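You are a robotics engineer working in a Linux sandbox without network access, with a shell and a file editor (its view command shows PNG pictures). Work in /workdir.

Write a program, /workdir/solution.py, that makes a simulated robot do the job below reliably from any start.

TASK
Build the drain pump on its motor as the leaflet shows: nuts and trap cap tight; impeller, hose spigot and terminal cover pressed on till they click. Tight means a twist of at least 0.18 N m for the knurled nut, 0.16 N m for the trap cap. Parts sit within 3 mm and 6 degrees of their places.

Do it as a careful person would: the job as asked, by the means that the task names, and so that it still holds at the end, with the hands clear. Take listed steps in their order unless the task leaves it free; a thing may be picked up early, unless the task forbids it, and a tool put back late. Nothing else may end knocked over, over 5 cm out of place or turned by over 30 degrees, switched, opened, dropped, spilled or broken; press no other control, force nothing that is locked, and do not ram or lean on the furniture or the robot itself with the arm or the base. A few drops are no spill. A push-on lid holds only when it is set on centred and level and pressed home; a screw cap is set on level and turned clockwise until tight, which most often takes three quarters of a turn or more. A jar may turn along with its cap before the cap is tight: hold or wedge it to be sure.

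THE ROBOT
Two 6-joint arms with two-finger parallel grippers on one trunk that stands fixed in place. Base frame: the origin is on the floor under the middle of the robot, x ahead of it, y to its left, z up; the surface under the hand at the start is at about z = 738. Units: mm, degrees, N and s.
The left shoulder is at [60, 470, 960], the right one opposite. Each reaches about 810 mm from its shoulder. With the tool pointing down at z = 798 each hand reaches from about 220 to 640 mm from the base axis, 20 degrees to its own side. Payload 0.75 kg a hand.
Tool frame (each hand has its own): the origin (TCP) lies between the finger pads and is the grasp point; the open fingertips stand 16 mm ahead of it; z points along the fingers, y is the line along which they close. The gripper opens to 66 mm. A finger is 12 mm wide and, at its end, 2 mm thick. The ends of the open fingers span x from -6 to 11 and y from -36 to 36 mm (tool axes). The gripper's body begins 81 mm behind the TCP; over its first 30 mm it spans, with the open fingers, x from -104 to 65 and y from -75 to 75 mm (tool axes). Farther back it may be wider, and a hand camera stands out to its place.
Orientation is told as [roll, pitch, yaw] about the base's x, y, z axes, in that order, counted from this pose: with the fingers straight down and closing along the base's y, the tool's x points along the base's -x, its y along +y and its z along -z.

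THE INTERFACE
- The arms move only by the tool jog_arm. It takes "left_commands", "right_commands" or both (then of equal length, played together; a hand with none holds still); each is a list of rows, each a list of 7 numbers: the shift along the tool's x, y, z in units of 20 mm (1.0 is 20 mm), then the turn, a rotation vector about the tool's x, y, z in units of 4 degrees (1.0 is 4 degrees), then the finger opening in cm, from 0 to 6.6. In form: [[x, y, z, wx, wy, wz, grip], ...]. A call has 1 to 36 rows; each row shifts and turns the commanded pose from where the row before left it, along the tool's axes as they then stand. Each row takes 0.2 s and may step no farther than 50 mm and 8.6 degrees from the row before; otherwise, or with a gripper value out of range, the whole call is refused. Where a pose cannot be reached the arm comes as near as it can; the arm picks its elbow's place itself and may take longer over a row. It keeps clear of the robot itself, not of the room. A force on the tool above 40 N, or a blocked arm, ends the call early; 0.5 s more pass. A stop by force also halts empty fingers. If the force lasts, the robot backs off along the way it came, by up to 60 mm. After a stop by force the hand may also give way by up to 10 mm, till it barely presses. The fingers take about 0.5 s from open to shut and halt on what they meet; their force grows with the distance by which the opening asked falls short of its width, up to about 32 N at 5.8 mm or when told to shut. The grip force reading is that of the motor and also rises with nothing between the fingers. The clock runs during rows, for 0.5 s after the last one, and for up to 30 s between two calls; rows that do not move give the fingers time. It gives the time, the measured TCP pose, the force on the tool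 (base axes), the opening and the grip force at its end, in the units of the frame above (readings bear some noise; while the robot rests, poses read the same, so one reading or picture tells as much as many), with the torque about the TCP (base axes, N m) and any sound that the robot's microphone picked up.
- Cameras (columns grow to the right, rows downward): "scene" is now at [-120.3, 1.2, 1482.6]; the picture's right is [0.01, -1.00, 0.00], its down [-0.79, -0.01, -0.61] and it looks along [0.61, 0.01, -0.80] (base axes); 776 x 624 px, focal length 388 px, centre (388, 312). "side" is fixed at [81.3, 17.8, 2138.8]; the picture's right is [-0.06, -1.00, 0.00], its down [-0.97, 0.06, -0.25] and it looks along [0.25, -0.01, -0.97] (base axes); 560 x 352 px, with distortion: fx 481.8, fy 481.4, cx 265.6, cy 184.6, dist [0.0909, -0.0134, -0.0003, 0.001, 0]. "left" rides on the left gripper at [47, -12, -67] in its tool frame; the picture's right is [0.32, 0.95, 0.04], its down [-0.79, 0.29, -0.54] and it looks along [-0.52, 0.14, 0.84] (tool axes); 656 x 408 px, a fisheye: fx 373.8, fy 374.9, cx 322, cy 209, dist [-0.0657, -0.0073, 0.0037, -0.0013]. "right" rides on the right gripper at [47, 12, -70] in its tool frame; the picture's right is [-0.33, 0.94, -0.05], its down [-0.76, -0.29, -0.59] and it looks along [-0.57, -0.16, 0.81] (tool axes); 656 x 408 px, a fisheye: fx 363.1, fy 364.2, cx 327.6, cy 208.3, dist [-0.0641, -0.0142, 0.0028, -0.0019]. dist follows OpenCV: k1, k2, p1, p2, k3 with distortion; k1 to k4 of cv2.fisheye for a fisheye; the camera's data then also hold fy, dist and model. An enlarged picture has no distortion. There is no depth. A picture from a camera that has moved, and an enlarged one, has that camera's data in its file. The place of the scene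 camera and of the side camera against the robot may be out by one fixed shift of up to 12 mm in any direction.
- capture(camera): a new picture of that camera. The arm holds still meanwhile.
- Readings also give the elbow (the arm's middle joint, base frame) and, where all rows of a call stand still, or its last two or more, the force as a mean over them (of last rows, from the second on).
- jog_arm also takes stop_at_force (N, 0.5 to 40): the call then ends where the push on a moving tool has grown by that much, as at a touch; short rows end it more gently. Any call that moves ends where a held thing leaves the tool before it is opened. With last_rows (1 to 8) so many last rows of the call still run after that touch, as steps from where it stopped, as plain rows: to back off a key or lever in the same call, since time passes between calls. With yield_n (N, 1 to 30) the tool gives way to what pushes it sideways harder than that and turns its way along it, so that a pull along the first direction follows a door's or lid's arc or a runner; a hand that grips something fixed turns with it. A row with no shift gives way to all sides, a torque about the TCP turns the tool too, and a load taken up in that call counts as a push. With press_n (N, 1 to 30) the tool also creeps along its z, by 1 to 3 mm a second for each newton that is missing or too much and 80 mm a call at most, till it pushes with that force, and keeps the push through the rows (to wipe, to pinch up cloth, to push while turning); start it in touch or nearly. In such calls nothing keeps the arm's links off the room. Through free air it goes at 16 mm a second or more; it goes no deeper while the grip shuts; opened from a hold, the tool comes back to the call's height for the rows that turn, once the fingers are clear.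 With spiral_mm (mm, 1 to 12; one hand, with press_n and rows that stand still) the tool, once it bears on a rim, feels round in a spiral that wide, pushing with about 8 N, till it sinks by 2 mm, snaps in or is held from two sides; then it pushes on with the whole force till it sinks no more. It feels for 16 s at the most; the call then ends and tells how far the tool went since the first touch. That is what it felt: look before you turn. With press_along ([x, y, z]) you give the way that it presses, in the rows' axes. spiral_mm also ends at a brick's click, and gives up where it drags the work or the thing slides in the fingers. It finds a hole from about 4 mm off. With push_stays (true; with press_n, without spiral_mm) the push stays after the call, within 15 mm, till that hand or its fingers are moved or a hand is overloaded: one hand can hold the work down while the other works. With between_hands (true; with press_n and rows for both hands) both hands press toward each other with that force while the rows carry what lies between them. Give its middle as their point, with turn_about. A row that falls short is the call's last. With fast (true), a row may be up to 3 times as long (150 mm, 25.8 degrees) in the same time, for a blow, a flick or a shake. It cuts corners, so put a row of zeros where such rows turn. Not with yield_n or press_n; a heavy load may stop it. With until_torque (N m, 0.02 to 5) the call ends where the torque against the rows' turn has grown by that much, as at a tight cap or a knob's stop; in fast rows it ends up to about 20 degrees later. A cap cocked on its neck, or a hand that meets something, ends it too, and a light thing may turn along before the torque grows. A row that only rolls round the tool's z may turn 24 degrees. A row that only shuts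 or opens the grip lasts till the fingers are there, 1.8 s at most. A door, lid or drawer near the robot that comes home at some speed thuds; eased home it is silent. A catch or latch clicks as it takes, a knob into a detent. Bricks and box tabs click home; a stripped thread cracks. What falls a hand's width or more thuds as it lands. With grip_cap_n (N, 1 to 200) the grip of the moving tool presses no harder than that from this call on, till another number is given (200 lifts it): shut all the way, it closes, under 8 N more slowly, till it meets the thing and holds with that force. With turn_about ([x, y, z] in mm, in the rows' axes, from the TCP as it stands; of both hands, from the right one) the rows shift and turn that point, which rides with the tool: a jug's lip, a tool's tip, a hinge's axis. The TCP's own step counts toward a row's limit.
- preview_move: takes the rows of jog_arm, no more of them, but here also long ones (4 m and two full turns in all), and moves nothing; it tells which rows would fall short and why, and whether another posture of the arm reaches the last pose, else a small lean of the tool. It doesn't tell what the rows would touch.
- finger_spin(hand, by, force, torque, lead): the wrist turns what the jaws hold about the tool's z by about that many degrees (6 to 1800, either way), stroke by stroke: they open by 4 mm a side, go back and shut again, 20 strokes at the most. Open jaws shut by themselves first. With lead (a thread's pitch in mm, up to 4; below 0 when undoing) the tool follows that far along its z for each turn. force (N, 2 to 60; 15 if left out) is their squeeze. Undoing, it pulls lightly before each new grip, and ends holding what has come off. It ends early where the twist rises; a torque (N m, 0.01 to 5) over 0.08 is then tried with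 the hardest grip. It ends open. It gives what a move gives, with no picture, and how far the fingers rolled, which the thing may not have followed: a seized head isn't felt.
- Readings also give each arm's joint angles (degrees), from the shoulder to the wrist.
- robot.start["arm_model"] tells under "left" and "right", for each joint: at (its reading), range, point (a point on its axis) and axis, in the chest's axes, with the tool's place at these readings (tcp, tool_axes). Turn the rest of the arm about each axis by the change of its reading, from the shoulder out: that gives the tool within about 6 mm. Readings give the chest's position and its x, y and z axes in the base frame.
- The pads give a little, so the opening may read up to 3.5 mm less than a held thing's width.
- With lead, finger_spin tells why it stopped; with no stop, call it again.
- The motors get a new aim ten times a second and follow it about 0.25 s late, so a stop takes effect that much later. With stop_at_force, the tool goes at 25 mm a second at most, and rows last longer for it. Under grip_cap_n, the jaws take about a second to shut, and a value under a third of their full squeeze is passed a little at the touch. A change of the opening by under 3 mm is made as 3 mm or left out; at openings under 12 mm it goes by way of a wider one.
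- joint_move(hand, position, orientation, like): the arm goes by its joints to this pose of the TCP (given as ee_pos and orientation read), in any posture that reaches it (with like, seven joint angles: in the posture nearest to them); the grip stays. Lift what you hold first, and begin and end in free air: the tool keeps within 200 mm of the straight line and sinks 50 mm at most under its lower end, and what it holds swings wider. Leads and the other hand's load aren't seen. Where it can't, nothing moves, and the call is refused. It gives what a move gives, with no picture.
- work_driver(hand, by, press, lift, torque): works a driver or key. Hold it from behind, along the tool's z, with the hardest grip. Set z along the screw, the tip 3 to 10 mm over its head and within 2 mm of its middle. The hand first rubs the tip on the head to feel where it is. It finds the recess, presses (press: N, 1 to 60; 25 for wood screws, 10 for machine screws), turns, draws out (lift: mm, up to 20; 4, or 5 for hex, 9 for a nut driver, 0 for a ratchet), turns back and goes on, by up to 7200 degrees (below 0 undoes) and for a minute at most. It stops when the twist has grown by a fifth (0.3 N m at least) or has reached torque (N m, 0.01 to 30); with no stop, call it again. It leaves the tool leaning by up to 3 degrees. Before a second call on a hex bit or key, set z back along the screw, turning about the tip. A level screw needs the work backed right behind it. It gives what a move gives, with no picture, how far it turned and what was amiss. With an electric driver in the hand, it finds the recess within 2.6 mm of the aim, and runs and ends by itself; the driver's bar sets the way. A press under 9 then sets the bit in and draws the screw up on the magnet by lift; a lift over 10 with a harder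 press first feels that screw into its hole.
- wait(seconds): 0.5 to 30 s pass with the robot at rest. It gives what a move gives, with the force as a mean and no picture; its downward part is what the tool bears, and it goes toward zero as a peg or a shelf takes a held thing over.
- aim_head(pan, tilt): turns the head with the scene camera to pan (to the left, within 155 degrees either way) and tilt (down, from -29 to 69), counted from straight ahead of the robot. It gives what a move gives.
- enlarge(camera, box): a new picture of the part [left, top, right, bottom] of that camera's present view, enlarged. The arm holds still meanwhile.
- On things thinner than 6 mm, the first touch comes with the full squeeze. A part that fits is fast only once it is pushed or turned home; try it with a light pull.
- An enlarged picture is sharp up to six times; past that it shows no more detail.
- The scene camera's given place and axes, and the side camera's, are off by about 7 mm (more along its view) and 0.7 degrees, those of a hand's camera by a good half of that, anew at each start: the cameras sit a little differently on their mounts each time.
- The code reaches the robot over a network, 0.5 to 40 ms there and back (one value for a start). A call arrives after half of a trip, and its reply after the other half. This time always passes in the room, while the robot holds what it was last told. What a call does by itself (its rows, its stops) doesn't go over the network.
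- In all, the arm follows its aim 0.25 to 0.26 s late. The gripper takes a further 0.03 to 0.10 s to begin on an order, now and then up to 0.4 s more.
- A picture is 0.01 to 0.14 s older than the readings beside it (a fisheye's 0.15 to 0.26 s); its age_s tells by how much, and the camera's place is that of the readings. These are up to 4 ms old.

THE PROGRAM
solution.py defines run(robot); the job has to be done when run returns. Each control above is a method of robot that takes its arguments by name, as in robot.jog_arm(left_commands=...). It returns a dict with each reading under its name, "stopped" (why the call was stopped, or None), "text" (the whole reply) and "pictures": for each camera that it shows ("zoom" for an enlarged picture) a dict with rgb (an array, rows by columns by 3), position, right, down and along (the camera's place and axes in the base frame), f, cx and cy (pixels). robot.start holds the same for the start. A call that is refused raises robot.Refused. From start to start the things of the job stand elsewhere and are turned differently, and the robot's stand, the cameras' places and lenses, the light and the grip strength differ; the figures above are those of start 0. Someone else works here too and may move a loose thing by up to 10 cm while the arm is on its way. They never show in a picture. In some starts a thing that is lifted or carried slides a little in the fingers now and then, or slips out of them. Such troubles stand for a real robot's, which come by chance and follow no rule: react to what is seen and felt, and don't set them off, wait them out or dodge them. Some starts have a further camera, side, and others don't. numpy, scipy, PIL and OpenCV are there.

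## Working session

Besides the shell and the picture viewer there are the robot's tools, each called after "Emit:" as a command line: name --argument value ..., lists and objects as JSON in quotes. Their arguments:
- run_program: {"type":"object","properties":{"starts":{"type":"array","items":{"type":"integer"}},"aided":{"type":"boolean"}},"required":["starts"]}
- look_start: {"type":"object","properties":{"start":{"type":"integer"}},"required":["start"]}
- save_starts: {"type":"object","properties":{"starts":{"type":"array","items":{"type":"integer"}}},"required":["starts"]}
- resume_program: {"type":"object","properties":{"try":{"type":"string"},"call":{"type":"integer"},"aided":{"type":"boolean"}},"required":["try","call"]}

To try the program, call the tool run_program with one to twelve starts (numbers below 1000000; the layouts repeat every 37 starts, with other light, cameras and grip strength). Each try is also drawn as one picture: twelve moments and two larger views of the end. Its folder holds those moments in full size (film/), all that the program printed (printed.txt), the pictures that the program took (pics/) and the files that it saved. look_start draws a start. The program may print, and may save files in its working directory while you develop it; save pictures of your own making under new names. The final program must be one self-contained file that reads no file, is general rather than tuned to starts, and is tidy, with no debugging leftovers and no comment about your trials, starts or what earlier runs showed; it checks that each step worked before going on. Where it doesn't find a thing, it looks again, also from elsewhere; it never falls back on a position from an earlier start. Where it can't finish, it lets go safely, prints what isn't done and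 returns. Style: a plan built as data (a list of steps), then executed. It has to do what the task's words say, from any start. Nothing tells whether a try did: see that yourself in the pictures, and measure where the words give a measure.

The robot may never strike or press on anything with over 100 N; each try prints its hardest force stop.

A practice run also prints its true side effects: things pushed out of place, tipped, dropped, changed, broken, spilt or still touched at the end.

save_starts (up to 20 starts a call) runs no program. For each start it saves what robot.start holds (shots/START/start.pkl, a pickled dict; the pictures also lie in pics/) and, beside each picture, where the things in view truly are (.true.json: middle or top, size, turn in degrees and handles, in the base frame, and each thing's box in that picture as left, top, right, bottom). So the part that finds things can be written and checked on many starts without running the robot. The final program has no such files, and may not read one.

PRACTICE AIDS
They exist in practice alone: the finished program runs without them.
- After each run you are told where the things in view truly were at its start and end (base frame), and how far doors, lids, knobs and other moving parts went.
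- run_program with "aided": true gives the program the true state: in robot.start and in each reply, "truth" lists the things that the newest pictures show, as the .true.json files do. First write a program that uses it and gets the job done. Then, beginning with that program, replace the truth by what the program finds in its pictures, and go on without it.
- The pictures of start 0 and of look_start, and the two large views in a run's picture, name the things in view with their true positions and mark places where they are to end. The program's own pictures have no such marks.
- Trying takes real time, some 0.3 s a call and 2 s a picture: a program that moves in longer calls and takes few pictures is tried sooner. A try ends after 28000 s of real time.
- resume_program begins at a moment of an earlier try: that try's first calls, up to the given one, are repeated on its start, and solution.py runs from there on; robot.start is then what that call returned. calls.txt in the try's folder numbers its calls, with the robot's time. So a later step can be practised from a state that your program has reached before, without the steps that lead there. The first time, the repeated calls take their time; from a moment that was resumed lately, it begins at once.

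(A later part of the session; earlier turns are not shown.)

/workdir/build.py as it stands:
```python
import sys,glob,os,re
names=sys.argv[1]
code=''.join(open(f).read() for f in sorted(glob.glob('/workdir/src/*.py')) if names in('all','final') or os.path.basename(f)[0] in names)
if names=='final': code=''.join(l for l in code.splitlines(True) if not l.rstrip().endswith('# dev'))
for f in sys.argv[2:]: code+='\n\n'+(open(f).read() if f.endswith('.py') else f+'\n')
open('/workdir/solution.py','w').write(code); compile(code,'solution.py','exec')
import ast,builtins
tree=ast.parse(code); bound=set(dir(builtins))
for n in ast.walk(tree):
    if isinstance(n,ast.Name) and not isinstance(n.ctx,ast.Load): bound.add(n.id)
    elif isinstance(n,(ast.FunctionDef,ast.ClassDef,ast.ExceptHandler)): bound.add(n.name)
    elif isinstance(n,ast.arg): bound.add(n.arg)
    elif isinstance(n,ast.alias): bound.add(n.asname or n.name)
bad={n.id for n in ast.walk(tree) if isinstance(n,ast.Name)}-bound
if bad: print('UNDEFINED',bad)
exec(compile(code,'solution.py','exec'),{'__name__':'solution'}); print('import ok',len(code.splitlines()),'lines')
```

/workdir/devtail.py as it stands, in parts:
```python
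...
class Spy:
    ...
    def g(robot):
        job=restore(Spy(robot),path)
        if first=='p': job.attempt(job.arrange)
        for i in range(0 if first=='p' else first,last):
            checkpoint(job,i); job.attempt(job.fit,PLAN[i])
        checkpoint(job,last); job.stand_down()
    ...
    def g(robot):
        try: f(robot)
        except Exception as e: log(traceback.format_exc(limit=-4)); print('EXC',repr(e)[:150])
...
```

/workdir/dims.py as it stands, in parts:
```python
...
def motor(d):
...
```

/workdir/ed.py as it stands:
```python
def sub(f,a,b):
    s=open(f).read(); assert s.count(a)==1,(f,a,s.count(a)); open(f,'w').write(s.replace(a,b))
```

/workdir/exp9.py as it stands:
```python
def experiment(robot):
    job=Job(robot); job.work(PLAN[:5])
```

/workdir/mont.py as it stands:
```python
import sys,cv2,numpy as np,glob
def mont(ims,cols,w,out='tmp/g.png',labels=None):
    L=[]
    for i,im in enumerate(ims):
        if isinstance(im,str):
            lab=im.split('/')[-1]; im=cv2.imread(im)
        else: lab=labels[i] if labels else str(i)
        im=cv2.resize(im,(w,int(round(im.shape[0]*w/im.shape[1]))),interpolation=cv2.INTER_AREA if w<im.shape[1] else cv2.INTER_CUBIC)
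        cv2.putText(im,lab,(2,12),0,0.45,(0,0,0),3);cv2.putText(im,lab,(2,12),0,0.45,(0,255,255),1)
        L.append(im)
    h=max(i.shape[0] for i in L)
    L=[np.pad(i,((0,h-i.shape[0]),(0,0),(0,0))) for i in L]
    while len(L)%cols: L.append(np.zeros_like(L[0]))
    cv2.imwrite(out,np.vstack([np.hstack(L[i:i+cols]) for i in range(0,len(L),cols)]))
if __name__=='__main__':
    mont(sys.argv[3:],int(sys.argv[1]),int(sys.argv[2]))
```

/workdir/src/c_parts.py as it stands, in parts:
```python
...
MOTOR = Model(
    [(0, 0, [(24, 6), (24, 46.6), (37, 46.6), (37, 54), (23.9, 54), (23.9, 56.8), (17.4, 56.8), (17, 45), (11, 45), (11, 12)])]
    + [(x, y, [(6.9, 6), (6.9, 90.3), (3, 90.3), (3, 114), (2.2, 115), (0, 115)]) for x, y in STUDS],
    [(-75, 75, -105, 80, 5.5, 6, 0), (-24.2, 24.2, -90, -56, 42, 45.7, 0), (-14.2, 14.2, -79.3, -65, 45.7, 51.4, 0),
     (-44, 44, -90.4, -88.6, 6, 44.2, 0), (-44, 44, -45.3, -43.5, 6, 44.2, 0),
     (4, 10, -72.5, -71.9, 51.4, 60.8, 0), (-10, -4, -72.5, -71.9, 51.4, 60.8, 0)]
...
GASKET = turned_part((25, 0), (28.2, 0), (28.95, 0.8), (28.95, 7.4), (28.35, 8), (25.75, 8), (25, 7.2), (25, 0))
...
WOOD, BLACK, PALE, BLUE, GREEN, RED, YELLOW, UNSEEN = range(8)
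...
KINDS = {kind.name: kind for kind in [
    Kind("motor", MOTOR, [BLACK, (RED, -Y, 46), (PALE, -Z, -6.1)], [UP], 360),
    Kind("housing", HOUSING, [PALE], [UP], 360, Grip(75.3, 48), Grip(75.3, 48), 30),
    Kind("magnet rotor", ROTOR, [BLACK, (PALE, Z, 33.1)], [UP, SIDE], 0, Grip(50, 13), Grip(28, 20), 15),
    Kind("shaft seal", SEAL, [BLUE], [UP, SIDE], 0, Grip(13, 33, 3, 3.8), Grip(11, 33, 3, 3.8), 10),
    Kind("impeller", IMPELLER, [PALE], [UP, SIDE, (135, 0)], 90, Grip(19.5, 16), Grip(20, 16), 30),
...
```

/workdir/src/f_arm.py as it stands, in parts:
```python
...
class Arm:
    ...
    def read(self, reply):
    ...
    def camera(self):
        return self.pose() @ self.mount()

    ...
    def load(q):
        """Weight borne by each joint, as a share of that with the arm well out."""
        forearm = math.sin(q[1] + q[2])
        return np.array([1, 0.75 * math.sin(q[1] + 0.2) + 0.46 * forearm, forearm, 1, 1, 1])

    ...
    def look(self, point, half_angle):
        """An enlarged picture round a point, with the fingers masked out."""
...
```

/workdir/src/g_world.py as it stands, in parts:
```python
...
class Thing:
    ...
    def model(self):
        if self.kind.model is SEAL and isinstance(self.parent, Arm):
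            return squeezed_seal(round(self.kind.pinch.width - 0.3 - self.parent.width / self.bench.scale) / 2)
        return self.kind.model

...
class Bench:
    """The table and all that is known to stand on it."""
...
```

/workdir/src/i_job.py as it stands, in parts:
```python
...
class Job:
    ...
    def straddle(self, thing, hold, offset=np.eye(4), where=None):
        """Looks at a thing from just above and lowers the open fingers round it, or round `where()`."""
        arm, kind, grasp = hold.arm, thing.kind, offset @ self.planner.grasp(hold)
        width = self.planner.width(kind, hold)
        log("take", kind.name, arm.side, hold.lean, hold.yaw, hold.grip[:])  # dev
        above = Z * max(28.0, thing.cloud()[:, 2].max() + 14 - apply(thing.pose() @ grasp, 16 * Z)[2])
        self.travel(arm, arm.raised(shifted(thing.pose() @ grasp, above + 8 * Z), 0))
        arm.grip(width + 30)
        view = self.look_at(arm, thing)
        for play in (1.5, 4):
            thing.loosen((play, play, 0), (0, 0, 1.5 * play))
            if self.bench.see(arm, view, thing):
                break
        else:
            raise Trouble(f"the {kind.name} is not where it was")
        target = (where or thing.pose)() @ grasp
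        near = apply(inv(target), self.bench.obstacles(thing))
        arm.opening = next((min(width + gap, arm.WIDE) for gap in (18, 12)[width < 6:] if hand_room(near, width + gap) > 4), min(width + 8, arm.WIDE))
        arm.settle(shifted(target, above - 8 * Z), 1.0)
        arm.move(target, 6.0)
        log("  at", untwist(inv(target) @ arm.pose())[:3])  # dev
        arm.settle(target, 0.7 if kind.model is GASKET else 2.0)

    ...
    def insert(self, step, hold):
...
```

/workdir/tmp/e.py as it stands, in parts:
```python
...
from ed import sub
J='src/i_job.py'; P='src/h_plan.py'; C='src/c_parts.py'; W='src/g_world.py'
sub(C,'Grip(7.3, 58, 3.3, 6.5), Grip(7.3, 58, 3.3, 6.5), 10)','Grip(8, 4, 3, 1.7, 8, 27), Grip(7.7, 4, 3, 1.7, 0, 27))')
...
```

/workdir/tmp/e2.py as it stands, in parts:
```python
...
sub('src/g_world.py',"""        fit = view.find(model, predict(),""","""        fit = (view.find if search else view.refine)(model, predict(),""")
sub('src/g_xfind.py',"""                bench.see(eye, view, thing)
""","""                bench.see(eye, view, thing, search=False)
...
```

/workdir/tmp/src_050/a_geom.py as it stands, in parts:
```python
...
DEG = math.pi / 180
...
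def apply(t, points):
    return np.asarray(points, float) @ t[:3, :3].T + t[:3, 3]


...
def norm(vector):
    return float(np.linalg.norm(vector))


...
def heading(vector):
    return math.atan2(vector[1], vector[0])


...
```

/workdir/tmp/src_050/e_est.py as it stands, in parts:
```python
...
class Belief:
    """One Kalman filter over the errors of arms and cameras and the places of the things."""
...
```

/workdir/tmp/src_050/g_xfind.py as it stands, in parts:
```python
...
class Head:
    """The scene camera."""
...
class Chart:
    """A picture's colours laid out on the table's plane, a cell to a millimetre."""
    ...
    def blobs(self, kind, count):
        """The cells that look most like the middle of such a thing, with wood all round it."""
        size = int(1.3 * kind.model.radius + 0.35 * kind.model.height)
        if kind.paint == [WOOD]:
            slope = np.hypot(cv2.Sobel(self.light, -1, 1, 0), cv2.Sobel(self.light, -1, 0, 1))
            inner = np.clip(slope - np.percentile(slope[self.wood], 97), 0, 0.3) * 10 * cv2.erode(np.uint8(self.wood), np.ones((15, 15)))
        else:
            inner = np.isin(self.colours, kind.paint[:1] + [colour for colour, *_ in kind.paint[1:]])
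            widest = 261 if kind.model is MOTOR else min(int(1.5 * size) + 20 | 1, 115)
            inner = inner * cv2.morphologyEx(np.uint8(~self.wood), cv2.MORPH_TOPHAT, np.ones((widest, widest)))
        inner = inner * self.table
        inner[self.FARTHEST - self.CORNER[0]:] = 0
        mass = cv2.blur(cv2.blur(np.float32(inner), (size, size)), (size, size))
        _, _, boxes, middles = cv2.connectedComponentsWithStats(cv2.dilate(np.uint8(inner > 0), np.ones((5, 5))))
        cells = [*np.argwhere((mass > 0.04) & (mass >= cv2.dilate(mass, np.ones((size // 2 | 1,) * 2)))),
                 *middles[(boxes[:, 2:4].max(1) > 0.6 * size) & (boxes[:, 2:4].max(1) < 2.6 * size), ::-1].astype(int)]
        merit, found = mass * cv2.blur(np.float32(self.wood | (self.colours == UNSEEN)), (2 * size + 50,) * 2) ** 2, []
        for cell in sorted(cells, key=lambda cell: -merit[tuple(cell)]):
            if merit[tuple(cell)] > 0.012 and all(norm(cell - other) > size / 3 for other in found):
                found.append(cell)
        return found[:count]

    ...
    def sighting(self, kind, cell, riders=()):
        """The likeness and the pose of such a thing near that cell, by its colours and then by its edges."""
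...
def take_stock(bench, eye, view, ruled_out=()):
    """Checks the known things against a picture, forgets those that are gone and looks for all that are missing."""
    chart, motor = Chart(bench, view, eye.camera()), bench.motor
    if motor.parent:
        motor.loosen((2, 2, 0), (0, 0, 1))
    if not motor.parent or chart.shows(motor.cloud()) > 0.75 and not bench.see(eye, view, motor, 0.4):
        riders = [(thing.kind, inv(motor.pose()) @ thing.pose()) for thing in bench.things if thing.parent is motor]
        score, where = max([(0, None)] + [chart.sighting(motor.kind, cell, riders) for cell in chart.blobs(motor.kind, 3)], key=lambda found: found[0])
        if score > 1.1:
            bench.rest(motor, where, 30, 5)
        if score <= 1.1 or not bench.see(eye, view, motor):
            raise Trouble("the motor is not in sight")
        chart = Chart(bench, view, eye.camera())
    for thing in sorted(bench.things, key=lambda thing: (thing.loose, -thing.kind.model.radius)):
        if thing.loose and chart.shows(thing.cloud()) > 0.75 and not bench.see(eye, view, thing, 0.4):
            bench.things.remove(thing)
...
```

```bash
cd /workdir && grep -c aside src/c_parts.py && python build.py all devtail.py exp9.py "run=guarded(spied(experiment))"
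```

```text
2
import ok 1912 lines
```

Emit:
run_program --starts '[2,3,5,12,14,17]' --aided true

```text
start 2: the program ran to its end; ended at 91 s after 56 calls; force stops 0; side effects: none; picture: runs/053_start2/film.png
truly, at the start (base frame, mm): pump motor middle [366.0, -43.0, 806.0], turned 87.0 degrees; magnet rotor middle [317.0, 391.0, 778.0], turned 15.0 degrees; shaft seal middle [345.0, -280.0, 752.0]; gasket ring middle [475.0, 308.0, 747.0]; pump housing middle [489.0, 125.0, 785.0], turned 82.0 degrees; check valve middle [366.0, 96.0, 758.0], turned -90.0 degrees; coin strainer middle [572.0, -119.0, 765.0], turned -45.0 degrees; impeller middle [342.0, -441.0, 755.0], turned 41.0 degrees; knurled nut middle [451.0, 443.0, 752.0], turned 34.0 degrees; knurled nut middle [403.0, 191.0, 752.0], turned 102.0 degrees; knurled nut middle [231.0, -289.0, 752.0], turned -34.0 degrees; hose spigot middle [244.0, -339.0, 761.0], turned -176.0 degrees; trap cap middle [558.0, -414.0, 759.0], turned 13.0 degrees; terminal cover middle [417.0, -258.0, 754.0], turned 31.0 degrees; rotor block middle [331.0, 216.0, 754.0], turned -129.0 degrees
truly, at the end (base frame, mm): pump motor middle [366.0, -43.0, 806.0], turned 87.0 degrees; magnet rotor middle [317.0, 391.0, 778.0], turned 15.0 degrees; shaft seal middle [345.0, -280.0, 752.0]; gasket ring middle [475.0, 308.0, 747.0]; pump housing middle [489.0, 125.0, 785.0], turned 82.0 degrees; check valve middle [366.0, 96.0, 758.0], turned -90.0 degrees; coin strainer middle [572.0, -119.0, 765.0], turned -45.0 degrees; impeller middle [342.0, -441.0, 755.0], turned 41.0 degrees; knurled nut middle [451.0, 443.0, 752.0], turned 34.0 degrees; knurled nut middle [403.0, 191.0, 752.0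], turned 102.0 degrees; knurled nut middle [231.0, -289.0, 752.0], turned -34.0 degrees; hose spigot middle [244.0, -339.0, 761.0], turned -176.0 degrees; trap cap middle [558.0, -414.0, 759.0], turned 13.0 degrees; terminal cover middle [417.0, -258.0, 754.0], turned 31.0 degrees; rotor block middle [331.0, 216.0, 754.0], turned -129.0 degrees
EXC TypeError('slice indices must be integers or None or have an __index__ method')

start 3: the program ran to its end; ended at 95 s after 57 calls; force stops 0; side effects: none; picture: runs/053_start3/film.png
truly, at the start (base frame, mm): pump motor middle [430.0, -120.0, 794.0], turned -15.0 degrees; magnet rotor middle [274.0, 63.0, 767.0], turned -72.0 degrees; shaft seal middle [341.0, -390.0, 741.0]; gasket ring middle [542.0, 294.0, 737.0]; pump housing middle [477.0, 124.0, 774.0], turned -124.0 degrees; check valve middle [267.0, -251.0, 747.0], turned 22.0 degrees; coin strainer middle [545.0, -430.0, 755.0], turned 48.0 degrees; impeller middle [625.0, -284.0, 745.0], turned 90.0 degrees; knurled nut middle [290.0, 251.0, 742.0], turned -4.0 degrees; knurled nut middle [402.0, 394.0, 742.0], turned 14.0 degrees; knurled nut middle [261.0, -416.0, 742.0], turned -173.0 degrees; hose spigot middle [395.0, -429.0, 751.0], turned 76.0 degrees; trap cap middle [489.0, -327.0, 749.0], turned -98.0 degrees; terminal cover middle [333.0, -325.0, 744.0], turned -19.0 degrees; rotor block middle [353.0, 186.0, 744.0], turned -115.0 degrees; leaflet middle [728.0, 9.0, 874.0], turned -95.0 degrees
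truly, at the end (base frame, mm): pump motor middle [430.0, -120.0, 794.0], turned -15.0 degrees; magnet rotor middle [274.0, 63.0, 767.0], turned -72.0 degrees; shaft seal middle [341.0, -390.0, 741.0]; gasket ring middle [542.0, 294.0, 737.0]; pump housing middle [477.0, 124.0, 774.0], turned -124.0 degrees; check valve middle [267.0, -251.0, 747.0], turned 22.0 degrees; coin strainer middle [545.0, -430.0, 755.0], turned 48.0 degrees; impeller middle [625.0, -284.0, 745.0], turned 90.0 degrees; knurled nut middle [290.0, 251.0, 742.0], turned -4.0 degrees; knurled nut middle [402.0, 394.0, 742.0], turned 14.0 degrees; knurled nut middle [261.0, -416.0, 742.0], turned -173.0 degrees; hose spigot middle [395.0, -429.0, 751.0], turned 76.0 degrees; trap cap middle [489.0, -327.0, 749.0], turned -98.0 degrees; terminal cover middle [333.0, -325.0, 744.0], turned -19.0 degrees; rotor block middle [353.0, 186.0, 744.0], turned -115.0 degrees; leaflet middle [728.0, 9.0, 874.0], turned -95.0 degrees
EXC TypeError('slice indices must be integers or None or have an __index__ method')

start 5: the program ran to its end; ended at 91 s after 56 calls; force stops 0; side effects: none; picture: runs/053_start5/film.png
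truly, at the start (base frame, mm): pump motor middle [405.0, 19.0, 799.0], turned -175.0 degrees; magnet rotor middle [410.0, 352.0, 772.0], turned -111.0 degrees; shaft seal middle [464.0, 457.0, 747.0]; gasket ring middle [580.0, 373.0, 743.0]; pump housing middle [527.0, 228.0, 778.0], turned 99.0 degrees; check valve middle [353.0, -153.0, 753.0], turned -19.0 degrees; coin strainer middle [583.0, 60.0, 760.0], turned 76.0 degrees; impeller middle [400.0, 264.0, 751.0], turned -174.0 degrees; knurled nut middle [409.0, -311.0, 747.0], turned -40.0 degrees; knurled nut middle [332.0, -286.0, 747.0], turned -165.0 degrees; knurled nut middle [555.0, -202.0, 747.0], turned -127.0 degrees; hose spigot middle [485.0, -200.0, 756.0], turned -147.0 degrees; trap cap middle [275.0, -384.0, 754.0], turned -155.0 degrees; terminal cover middle [539.0, -74.0, 750.0], turned -31.0 degrees; rotor block middle [347.0, 204.0, 750.0], turned -94.0 degrees
truly, at the end (base frame, mm): pump motor middle [405.0, 19.0, 799.0], turned -175.0 degrees; magnet rotor middle [410.0, 352.0, 772.0], turned -111.0 degrees; shaft seal middle [464.0, 457.0, 747.0]; gasket ring middle [580.0, 373.0, 743.0]; pump housing middle [527.0, 228.0, 778.0], turned 99.0 degrees; check valve middle [353.0, -153.0, 753.0], turned -19.0 degrees; coin strainer middle [583.0, 60.0, 760.0], turned 76.0 degrees; impeller middle [400.0, 264.0, 751.0], turned -174.0 degrees; knurled nut middle [409.0, -311.0, 747.0], turned -40.0 degrees; knurled nut middle [332.0, -286.0, 747.0], turned -165.0 degrees; knurled nut middle [555.0, -202.0, 747.0], turned -127.0 degrees; hose spigot middle [485.0, -200.0, 756.0], turned -147.0 degrees; trap cap middle [275.0, -384.0, 754.0], turned -155.0 degrees; terminal cover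 middle [539.0, -74.0, 750.0], turned -31.0 degrees; rotor block middle [347.0, 204.0, 750.0], turned -94.0 degrees; leaflet middle [752.0, 19.0, 870.0], turned -94.0 degrees
EXC TypeError('slice indices must be integers or None or have an __index__ method')

start 12: the program ran to its end; ended at 94 s after 56 calls; force stops 0; side effects: none; picture: runs/053_start12/film.png
truly, at the start (base frame, mm): pump motor middle [407.0, -17.0, 795.0], turned 127.0 degrees; magnet rotor middle [546.0, 69.0, 772.0], turned 76.0 degrees; shaft seal middle [423.0, -199.0, 749.0]; gasket ring middle [296.0, 398.0, 746.0]; pump housing middle [520.0, 243.0, 777.0], turned 50.0 degrees; check valve middle [326.0, 292.0, 754.0], turned -4.0 degrees; coin strainer middle [550.0, 2.0, 761.0], turned -90.0 degrees; impeller middle [653.0, -216.0, 752.0], turned -101.0 degrees; knurled nut middle [543.0, -212.0, 749.0], turned 8.0 degrees; knurled nut middle [595.0, -83.0, 749.0], turned -80.0 degrees; knurled nut middle [485.0, 364.0, 749.0], turned -160.0 degrees; hose spigot middle [453.0, -306.0, 757.0], turned -78.0 degrees; trap cap middle [400.0, -381.0, 755.0], turned 140.0 degrees; terminal cover middle [538.0, -290.0, 751.0], turned 134.0 degrees; rotor block middle [375.0, 182.0, 751.0], turned -29.0 degrees; leaflet middle [756.0, 58.0, 873.0], turned -84.0 degrees
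truly, at the end (base frame, mm): pump motor middle [407.0, -17.0, 795.0], turned 127.0 degrees; magnet rotor middle [546.0, 69.0, 772.0], turned 76.0 degrees; shaft seal middle [423.0, -199.0, 749.0]; gasket ring middle [296.0, 398.0, 746.0]; pump housing middle [520.0, 243.0, 777.0], turned 50.0 degrees; check valve middle [326.0, 292.0, 754.0], turned -4.0 degrees; coin strainer middle [550.0, 2.0, 761.0], turned -90.0 degrees; impeller middle [653.0, -216.0, 752.0], turned -101.0 degrees; knurled nut middle [543.0, -212.0, 749.0], turned 8.0 degrees; knurled nut middle [595.0, -83.0, 749.0], turned -80.0 degrees; knurled nut middle [485.0, 364.0, 749.0], turned -160.0 degrees; hose spigot middle [453.0, -306.0, 757.0], turned -78.0 degrees; trap cap middle [400.0, -381.0, 755.0], turned 140.0 degrees; terminal cover middle [538.0, -290.0, 751.0], turned 134.0 degrees; rotor block middle [375.0, 182.0, 751.0], turned -29.0 degrees; leaflet middle [756.0, 58.0, 873.0], turned -84.0 degrees
EXC TypeError('slice indices must be integers or None or have an __index__ method')

start 14: the program ran to its end; ended at 30 s after 72 calls; force stops 0; side effects: none; picture: runs/053_start14/film.png
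truly, at the start (base frame, mm): pump motor middle [420.0, -35.0, 800.0], turned -88.0 degrees; magnet rotor middle [278.0, -124.0, 774.0], turned -99.0 degrees; shaft seal middle [218.0, -337.0, 750.0]; gasket ring middle [526.0, 89.0, 746.0]; pump housing middle [553.0, 269.0, 780.0], turned 105.0 degrees; check valve middle [432.0, -241.0, 755.0], turned -170.0 degrees; coin strainer middle [383.0, -216.0, 762.0], turned -148.0 degrees; impeller middle [424.0, 239.0, 753.0], turned -172.0 degrees; knurled nut middle [255.0, -223.0, 750.0], turned -44.0 degrees; knurled nut middle [320.0, -206.0, 750.0], turned -143.0 degrees; knurled nut middle [402.0, 128.0, 750.0], turned 140.0 degrees; hose spigot middle [562.0, -36.0, 759.0], turned 113.0 degrees; trap cap middle [431.0, -333.0, 757.0], turned 174.0 degrees; terminal cover middle [393.0, -269.0, 752.0], turned -137.0 degrees; rotor block middle [350.0, 194.0, 752.0], turned -85.0 degrees; leaflet middle [693.0, -119.0, 866.0], turned -96.0 degrees
truly, at the end (base frame, mm): pump motor middle [420.0, -35.0, 800.0], turned -88.0 degrees; magnet rotor middle [278.0, -124.0, 774.0], turned -99.0 degrees; shaft seal middle [218.0, -337.0, 750.0]; gasket ring middle [526.0, 89.0, 746.0]; pump housing middle [553.0, 269.0, 780.0], turned 105.0 degrees; check valve middle [432.0, -241.0, 755.0], turned -170.0 degrees; coin strainer middle [383.0, -216.0, 762.0], turned -148.0 degrees; impeller middle [424.0, 239.0, 753.0], turned -172.0 degrees; knurled nut middle [255.0, -223.0, 750.0], turned -44.0 degrees; knurled nut middle [320.0, -206.0, 750.0], turned -143.0 degrees; knurled nut middle [402.0, 128.0, 750.0], turned 140.0 degrees; hose spigot middle [562.0, -36.0, 759.0], turned 113.0 degrees; trap cap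 middle [431.0, -333.0, 757.0], turned 174.0 degrees; terminal cover middle [393.0, -269.0, 752.0], turned -137.0 degrees; rotor block middle [350.0, 194.0, 752.0], turned -85.0 degrees
Trouble: the motor is not in sight.
Trouble: the motor is not in sight.
Trouble: the motor is not in sight.
Trouble: the motor is not in sight.
Trouble: the motor is not in sight.
Trouble: the motor is not in sight.
Trouble: the motor is not in sight.
Giving up: too many attempts have failed.

start 17: the program ran to its end; ended at 97 s after 58 calls; force stops 0; side effects: none; picture: runs/053_start17/film.png
truly, at the start (base frame, mm): pump motor middle [297.0, 35.0, 808.0], turned 173.0 degrees; magnet rotor middle [524.0, 354.0, 782.0], turned 84.0 degrees; shaft seal middle [433.0, -96.0, 757.0]; gasket ring middle [337.0, 461.0, 753.0]; pump housing middle [409.0, 236.0, 788.0], turned -98.0 degrees; check valve middle [440.0, -11.0, 763.0], turned -73.0 degrees; coin strainer middle [252.0, -145.0, 770.0], turned 173.0 degrees; impeller middle [424.0, -330.0, 761.0], turned -103.0 degrees; knurled nut middle [307.0, 361.0, 758.0], turned -4.0 degrees; knurled nut middle [246.0, 462.0, 758.0], turned 44.0 degrees; knurled nut middle [231.0, -268.0, 758.0], turned 77.0 degrees; hose spigot middle [439.0, -212.0, 766.0], turned -125.0 degrees; trap cap middle [537.0, -256.0, 764.0], turned 62.0 degrees; terminal cover middle [559.0, -148.0, 760.0], turned -122.0 degrees; rotor block middle [285.0, 219.0, 780.0], turned 94.0 degrees
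truly, at the end (base frame, mm): pump motor middle [297.0, 35.0, 808.0], turned 173.0 degrees; magnet rotor middle [524.0, 354.0, 782.0], turned 84.0 degrees; shaft seal middle [433.0, -96.0, 757.0]; gasket ring middle [337.0, 461.0, 753.0]; pump housing middle [409.0, 236.0, 788.0], turned -98.0 degrees; check valve middle [440.0, -11.0, 763.0], turned -73.0 degrees; coin strainer middle [252.0, -145.0, 770.0], turned 173.0 degrees; impeller middle [424.0, -330.0, 761.0], turned -103.0 degrees; knurled nut middle [307.0, 361.0, 758.0], turned -4.0 degrees; knurled nut middle [246.0, 462.0, 758.0], turned 44.0 degrees; knurled nut middle [231.0, -268.0, 758.0], turned 77.0 degrees; hose spigot middle [439.0, -212.0, 766.0], turned -125.0 degrees; trap cap middle [537.0, -256.0, 764.0], turned 62.0 degrees; terminal cover middle [559.0, -148.0, 760.0], turned -122.0 degrees; rotor block middle [285.0, 219.0, 780.0], turned 94.0 degrees; leaflet middle [716.0, 52.0, 892.0], turned -87.0 degrees
EXC TypeError('slice indices must be integers or None or have an __index__ method')
```

```bash
cd /workdir && python - <<'EOF'
from ed import sub
sub('src/i_job.py','''        arm.opening = next((min(width + gap, arm.WIDE) for gap in (18, 12)[width < 6:] if''','''        gaps = (12,) if kind.model is GASKET else (18, 12)
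        arm.opening = next((min(width + gap, arm.WIDE) for gap in gaps if''')
EOF
ls runs/053_start14/pics | head -16; head -c 600 runs/053_start14/pics/$(ls runs/053_start14/pics | grep json | sed -n 2p); echo; head -5 runs/053_start14/log.txt | cut -c1-200; cat src/b_vision.py | sed -n 95,224p
```

```text
000_left.json
000_left.png
000_right.json
000_right.png
000_scene.json
000_scene.png
000_side.json
000_side.png
006_scene.json
006_scene.png
007_zoom.json
007_zoom.png
008_zoom.json
008_zoom.png
009_zoom.json
009_zoom.png
{"position": [287.7, -326.5, 1074.7], "right": [0.2788, 0.9603, -0.0109], "down": [0.7832, -0.2208, 0.5812], "along": [0.5557, -0.1706, -0.8137], "f": 369.0, "cx": 334.0, "cy": 208.8, "fy": 370.1, "dist": [-0.0468, -0.0144, -0.0012, -0.0029], "model": "fisheye", "age_s": 0.201}
11 6 TROUBLE the motor is not in sight
12 6   MOVED motor [420.0, -35.0, 800.0] tilt 0 by None
12 6   MOVED magnet rotor [278.0, -124.0, 774.0] tilt 0 by None
12 6   MOVED shaft seal [218.0, -337.0, 750.0] tilt None by None
12 6   MOVED gasket ring [526.0, 89.0, 746.0] tilt None by None
        self.told = pose(picture["position"], u @ vt)
        self.size = np.array(self.rgb.shape[1::-1])
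        self.free = np.ones(self.rgb.shape[:2], np.uint8)
        tone = cv2.GaussianBlur(self.rgb.astype(np.float32), (0, 0), 0.8)
        self.tone = np.sqrt((tone + 6) / (np.percentile(tone[::8, ::8], 90) + 30))
        self._distances = None

    def project(self, points):
        return self.f * points[..., :2] / np.maximum(points[..., 2:], 1.0) + self.centre

    def ray(self, pixels):
        flat = (np.asarray(pixels, float) - self.centre) / self.f
        return np.concatenate([flat, np.ones_like(flat[..., :1])], -1)

    def shows(self, points):
        uv = self.project(points)
        inside = (points[:, 2] > 5) & (uv > 3).all(1) & (uv < self.size - 4).all(1)
        uv = np.clip(uv, 0, self.size - 1).astype(int)
        return inside & (self.free[uv[:, 1], uv[:, 0]] > 0)

    def distances(self):
        """For each edge direction, the distance in pixels to the nearest clear edge, at half size."""
        if self._distances is None:
            half = cv2.resize(self.tone, None, fx=0.5, fy=0.5, interpolation=cv2.INTER_AREA)
            gx, gy = cv2.Sobel(half, -1, 1, 0), cv2.Sobel(half, -1, 0, 1)
            best = (gx ** 2 + gy ** 2).argmax(2)[..., None]
            gx, gy = (np.take_along_axis(g, best, 2)[..., 0] for g in (gx, gy))
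            edge = cv2.Canny((gx * 1000).astype(np.int16), (gy * 1000).astype(np.int16), 170, 330, L2gradient=True) > 0
            angle = np.arctan2(gy, gx) / math.pi * self.BINS
            self._distances = 2 * np.stack([
                cv2.distanceTransform(np.uint8(~(edge & (np.abs(wrap(angle - k, self.BINS)) < 0.95))), cv2.DIST_L2, 3)
                for k in range(self.BINS)]).clip(0, 500)
        return self._distances

    def samples(self, model, where, others, spacing):
        """Visible edge points of the model: pixels, normals and the pixels' change with a twist."""
        eye = inv(where)[:3, 3]
        points, tangents = model.edges(eye, spacing * norm(eye) / self.f)
        for test in [lambda p: ~self.shows(apply(where, p)), lambda p: model.hides(eye, p)] + [
                lambda p, m=m, t=inv(t): m.hides(t[:3, 3], apply(t @ where, p)) for m, t in others]:
            keep = ~test(points)
            points, tangents = points[keep], tangents[keep]
        seen = apply(where, points)
        uv = self.project(seen)
        along = unit(self.project(seen + 0.01 * tangents @ where[:3, :3].T) - uv)
        moves = [np.tile(axis, (len(points), 1)) for axis in (X, Y, Z)] + [np.cross(axis, points) for axis in (X, Y, Z)]
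        moves = np.stack(moves, 1) @ where[:3, :3].T
        change = (self.project(seen[:, None] + 1e-4 * moves) - uv[:, None]) * 1e4
        return uv, np.c_[-along[:, 1], along[:, 0]], change

    def edges_across(self, uv, normals, reach, count=4):
        """The strongest edges along each normal: their offsets and weights."""
        steps = np.arange(-reach - 2, reach + 3, dtype=np.float32)
        along = np.c_[normals[:, 1], -normals[:, 0]]
        strips = [cv2.remap(self.tone, ((uv + k * along)[:, None] + steps[None, :, None] * normals[:, None]).astype(np.float32),
                            None, cv2.INTER_LINEAR, borderMode=cv2.BORDER_REPLICATE) for k in (-2.5, -1, 1, 2.5)]
        mean = sum(strips) / 4
        slope = np.linalg.norm(mean[:, 2:] - mean[:, :-2], axis=2)
        slant = np.linalg.norm(strips[2] - strips[1], axis=2)[:, 2:-2]
        left, mid, right = slope[:, :-2], slope[:, 1:-1], slope[:, 2:]
        strength = np.where((mid > left) & (mid >= right) & (slant < 0.5 * mid + 0.01) & (mid > 0.03), mid, 0)
        offsets = steps[2:-2] + np.clip(0.5 * (left - right) / (left - 2 * mid + right - 1e-9), -0.5, 0.5)
        top = np.argsort(-strength, 1)[:, :count]
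        strength = np.take_along_axis(strength, top, 1)
        return np.take_along_axis(offsets, top, 1), strength ** 2 / (strength ** 2 + 0.12 ** 2)

    def search(self, model, where, spread, others=(), tries=2500):
        """Likely poses round `where`; the columns of spread are twists of one standard deviation."""
        uv, normals, change = self.samples(model, where, others, 7)
        if len(uv) < 12:
            return where
        random = np.random.default_rng(0)
        some = random.permutation(len(uv))[:220]
        uv, normals = uv[some], normals[some]
        change = np.einsum("nkc,kj->jnc", change[some], spread).reshape(spread.shape[1], -1)
        bins = np.round(np.arctan2(normals[:, 1], normals[:, 0]) / math.pi * self.BINS).astype(int) % self.BINS
        maps = self.distances()
        axes, gains, _ = np.linalg.svd(change / math.sqrt(len(uv)), full_matrices=False)
        crowd = random.normal(size=(tries, len(gains))) * 1.2
        crowd[0] = 0
        width = max(gains[0] * 0.3, 3.0)
        while True:
            at = ((uv.ravel() + crowd @ change) * 0.5 + 0.25).astype(np.int32)
            gap = maps[bins, at[:, 1::2].clip(0, maps.shape[1] - 1), at[:, 0::2].clip(0, maps.shape[2] - 1)]
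            score = (1 / (1 + (gap / np.float32(width)) ** 2)).mean(1) - 0.002 * (crowd ** 2).sum(1)
            best = crowd[np.argsort(-score)[:30]]
            if width < 2.5:
                return where @ twist(spread @ best[0])
            jitter = random.normal(size=(30, 25, len(gains))) * np.minimum(0.45 * width / (gains + 1e-9), 0.6)
            jitter[:, 0] = 0
            crowd = (best[:, None] + jitter @ axes.T).reshape(-1, len(gains))
            width *= 0.72

    def refine(self, model, where, spread, others=(), start=None, widths=(4.0, 2.0, 1.1)):
        """Least-squares fit of the model's edges to the picture's, with `where` and spread as the prior."""
        state = np.zeros(spread.shape[1])
        if start is not None:
            state = np.linalg.lstsq(spread, untwist(inv(where) @ start), rcond=None)[0]
        for width in widths:
            uv, normals, change = self.samples(model, where @ twist(spread @ state), others, 3 + 1.5 * width)
            if len(uv) < 12:
                return Fit(where, np.zeros((6, 6)), 0.0, 0)
            offsets, strength = self.edges_across(uv, normals, int(3 * width + 1))
            full = np.einsum("nkc,nc->nk", change, normals)
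            slope, step = full @ spread, np.zeros(len(state))
            trust = min(1.0, 60 / len(uv)) / (0.6 * width) ** 2
            for _ in range(6):
                miss = offsets - (slope @ step)[:, None]
                near = strength * np.exp(-0.5 * (miss / width) ** 2)
                weights = near / (near.sum(1, keepdims=True) + 0.25)
                weight = trust * weights.sum(1)
                step += np.linalg.solve(slope.T @ (slope * weight[:, None]) + np.eye(len(state)),
                                        trust * slope.T @ (weights * miss).sum(1) - state - step)
            state += step
        support = float(((np.abs(miss) < 1.6) * np.sqrt(strength)).max(1).mean())
        return Fit(where @ twist(spread @ state), full.T @ (full * weight[:, None]), support, len(uv))

    def find(self, model, where, spread, others=()):
        """The better of the fits that begin at the expected pose and at the searched one."""
        starts = [None, self.search(model, where, spread, others)]
        return max((self.refine(model, where, spread, others, start) for start in starts), key=lambda fit: fit.support)


def spread_about(frame, shifts, turns):
    """Twists of a model that is uncertain by shifts (mm) along and turns (degrees) about the axes
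    of `frame`, a pose in the model's own frame."""
    axes, origin = frame[:3, :3].T, frame[:3, 3]
    columns = [np.r_[axis * size, 0, 0, 0] for axis, size in zip(axes, np.broadcast_to(shifts, 3)) if size]
    columns += [np.r_[np.cross(origin, axis), axis] * size * DEG for axis, size in zip(axes, np.broadcast_to(turns, 3)) if size]
    return np.array(columns).T
```

```bash
cd /workdir && cat > rp.py <<'EOF'
# replay a head survey offline: rp.py run first_pic_no
import sys,glob,json,pickle,os
sys.path.insert(0,'/workdir')
from mont import mont
exec(''.join(open(f).read() for f in sorted(glob.glob('/workdir/src/*.py')))); exec(open('/workdir/devtail.py').read())
def log(*a): print(*[round(float(x),2) if isinstance(x,(float,np.floating)) else x for x in a])
def pic(path):
    d=json.load(open(path[:-3]+'json')); d['rgb']=cv2.imread(path)[:,:,::-1].copy(); return d
class Fake:
    def __init__(s,run,n): s.files=[f for f in sorted(glob.glob('/workdir/runs/%s/pics/*.png'%run)) if int(os.path.basename(f).split('_')[0])>=n]
    def aim_head(s,**k): pass
    def wait(s,**k): pass
    def capture(s,camera): return {'pictures':{camera:pic(s.files.pop(0))}}
    def enlarge(s,camera,box): return {'pictures':{'zoom':pic(s.files.pop(0))}}
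if __name__=='__main__':
    os.chdir('/workdir/tmp')
    belief=Belief(); bench=Bench(belief); head=Head(Fake(sys.argv[1],int(sys.argv[2])),belief); view=head.look()
    chart=Chart(bench,view,head.camera())
    for cell in chart.blobs(KINDS['motor'],3):
        sc,w=chart.sighting(KINDS['motor'],cell); print(cell+chart.CORNER,sc,None if w is None else (w[:3,3],heading(w[:,0])/DEG))
    try: take_stock(bench,head,view)
    except Trouble as e: print(e)
    pal=np.array([(120,170,210),(0,0,0),(255,255,255),(255,0,0),(0,200,0),(0,0,255),(0,255,255),(90,90,90)],np.uint8)
    mont([getattr(view,'im',view.rgb[:,:,::-1])[:,400:-400].copy(),pal[chart.colours][::-1,::-1].copy()],1,1000,'/workdir/tmp/g.png')
EOF
python rp.py 053_start14 6
```

```text
[590 296] 0.0 None
[ 731 -144] 0.0 None
[ 746 -512] 0.0 None
the motor is not in sight
```

View /workdir/tmp/g.png

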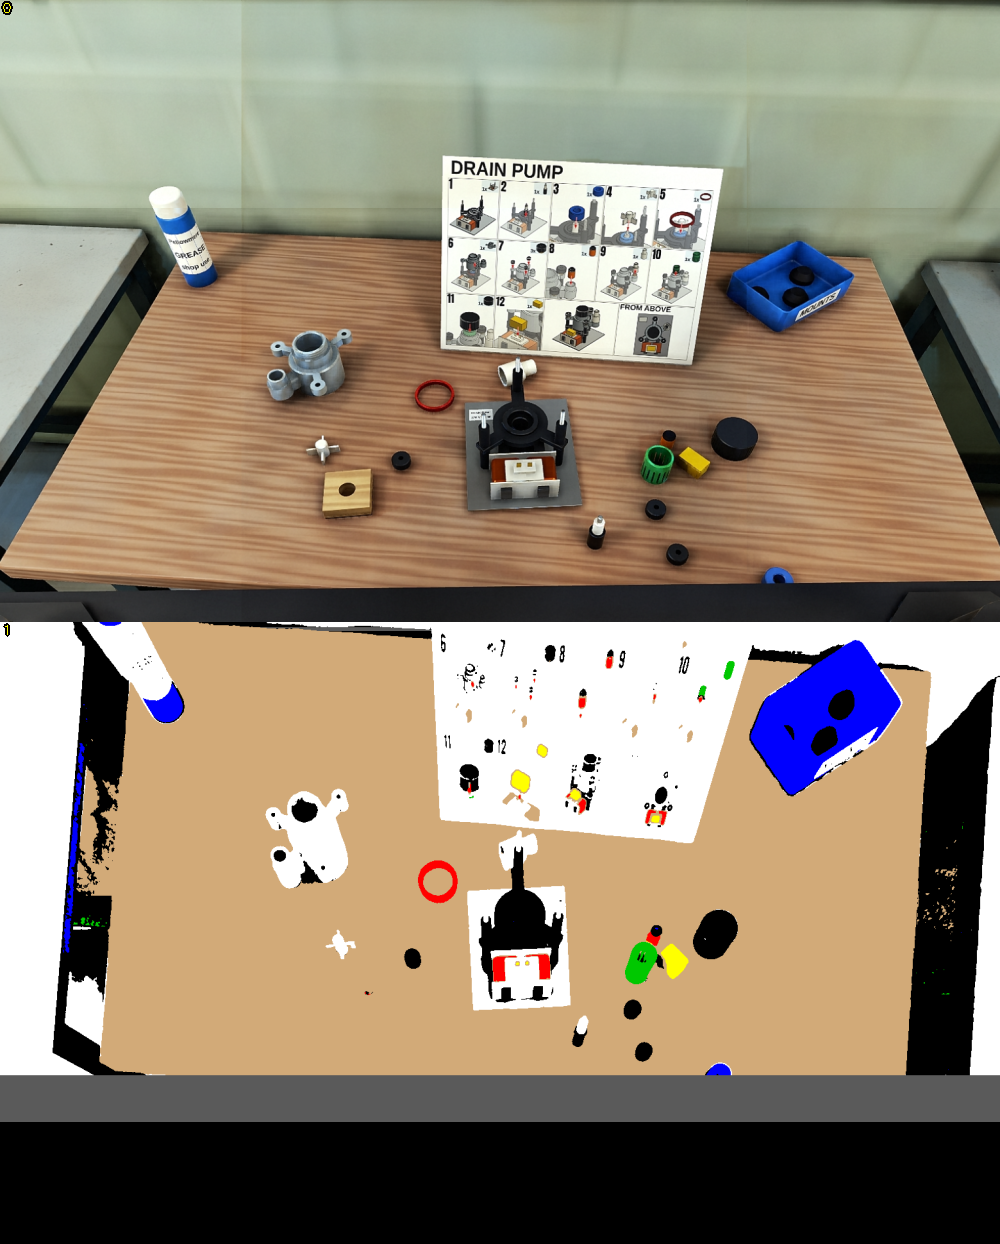

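```bash
cd /workdir && python - <<'EOF'
from ed import sub
F='src/g_xfind.py'
sub(F,'size = int(1.3 * kind.model.radius + 0.35 * kind.model.height)','size = min(int(1.3 * kind.model.radius + 0.35 * kind.model.height), 130)')
sub(F,'''            widest = 261 if kind.model is MOTOR else min(int(1.5 * size) + 20 | 1, 115)
''','''            widest = min(int(1.5 * size) + 20 | 1, 115)
            if kind.model is MOTOR:
                inner, widest = np.where(self.colours == PALE, 0.3, inner), 261
''')
sub(F,'chart.blobs(motor.kind, 3)','chart.blobs(motor.kind, 4)')
EOF
cat > tmp/m.py <<'EOF'
from rp import *
seen=set()
for r in sorted(glob.glob('runs/0[45]*_start*'),reverse=True):
    s=r.split('start')[1]
    if s in seen or not os.path.exists(r+'/pics/012_zoom.png') or not os.path.exists(r+'/pics/006_scene.png'): continue
    seen.add(s)
    belief=Belief(); bench=Bench(belief); head=Head(Fake(r[5:],6),belief); view=head.look(); chart=Chart(bench,view,head.camera())
    out=[]
    for cell in chart.blobs(KINDS['motor'],4):
        sc,w=chart.sighting(KINDS['motor'],cell); out.append('%.2f/%s'%(sc,'-' if w is None else '%.0f'%norm(chart.cell(apply(w,Z*57))-cell)))
    print(s,out)
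EOF
PYTHONPATH=. python tmp/m.py; python build.py all devtail.py exp9.py "run=guarded(spied(experiment))"
```

```text
import ok 1915 linesTraceback (most recent call last):
  File "/workdir/tmp/m.py", line 1, in <module>
    from rp import *
  File "/workdir/rp.py", line 4, in <module>
    from mont import mont
  File "/workdir/mont.py", line 1, in <module>
    import sys,cv2,numpy as np,glob
ModuleNotFoundError: No module named 'cv2'
```

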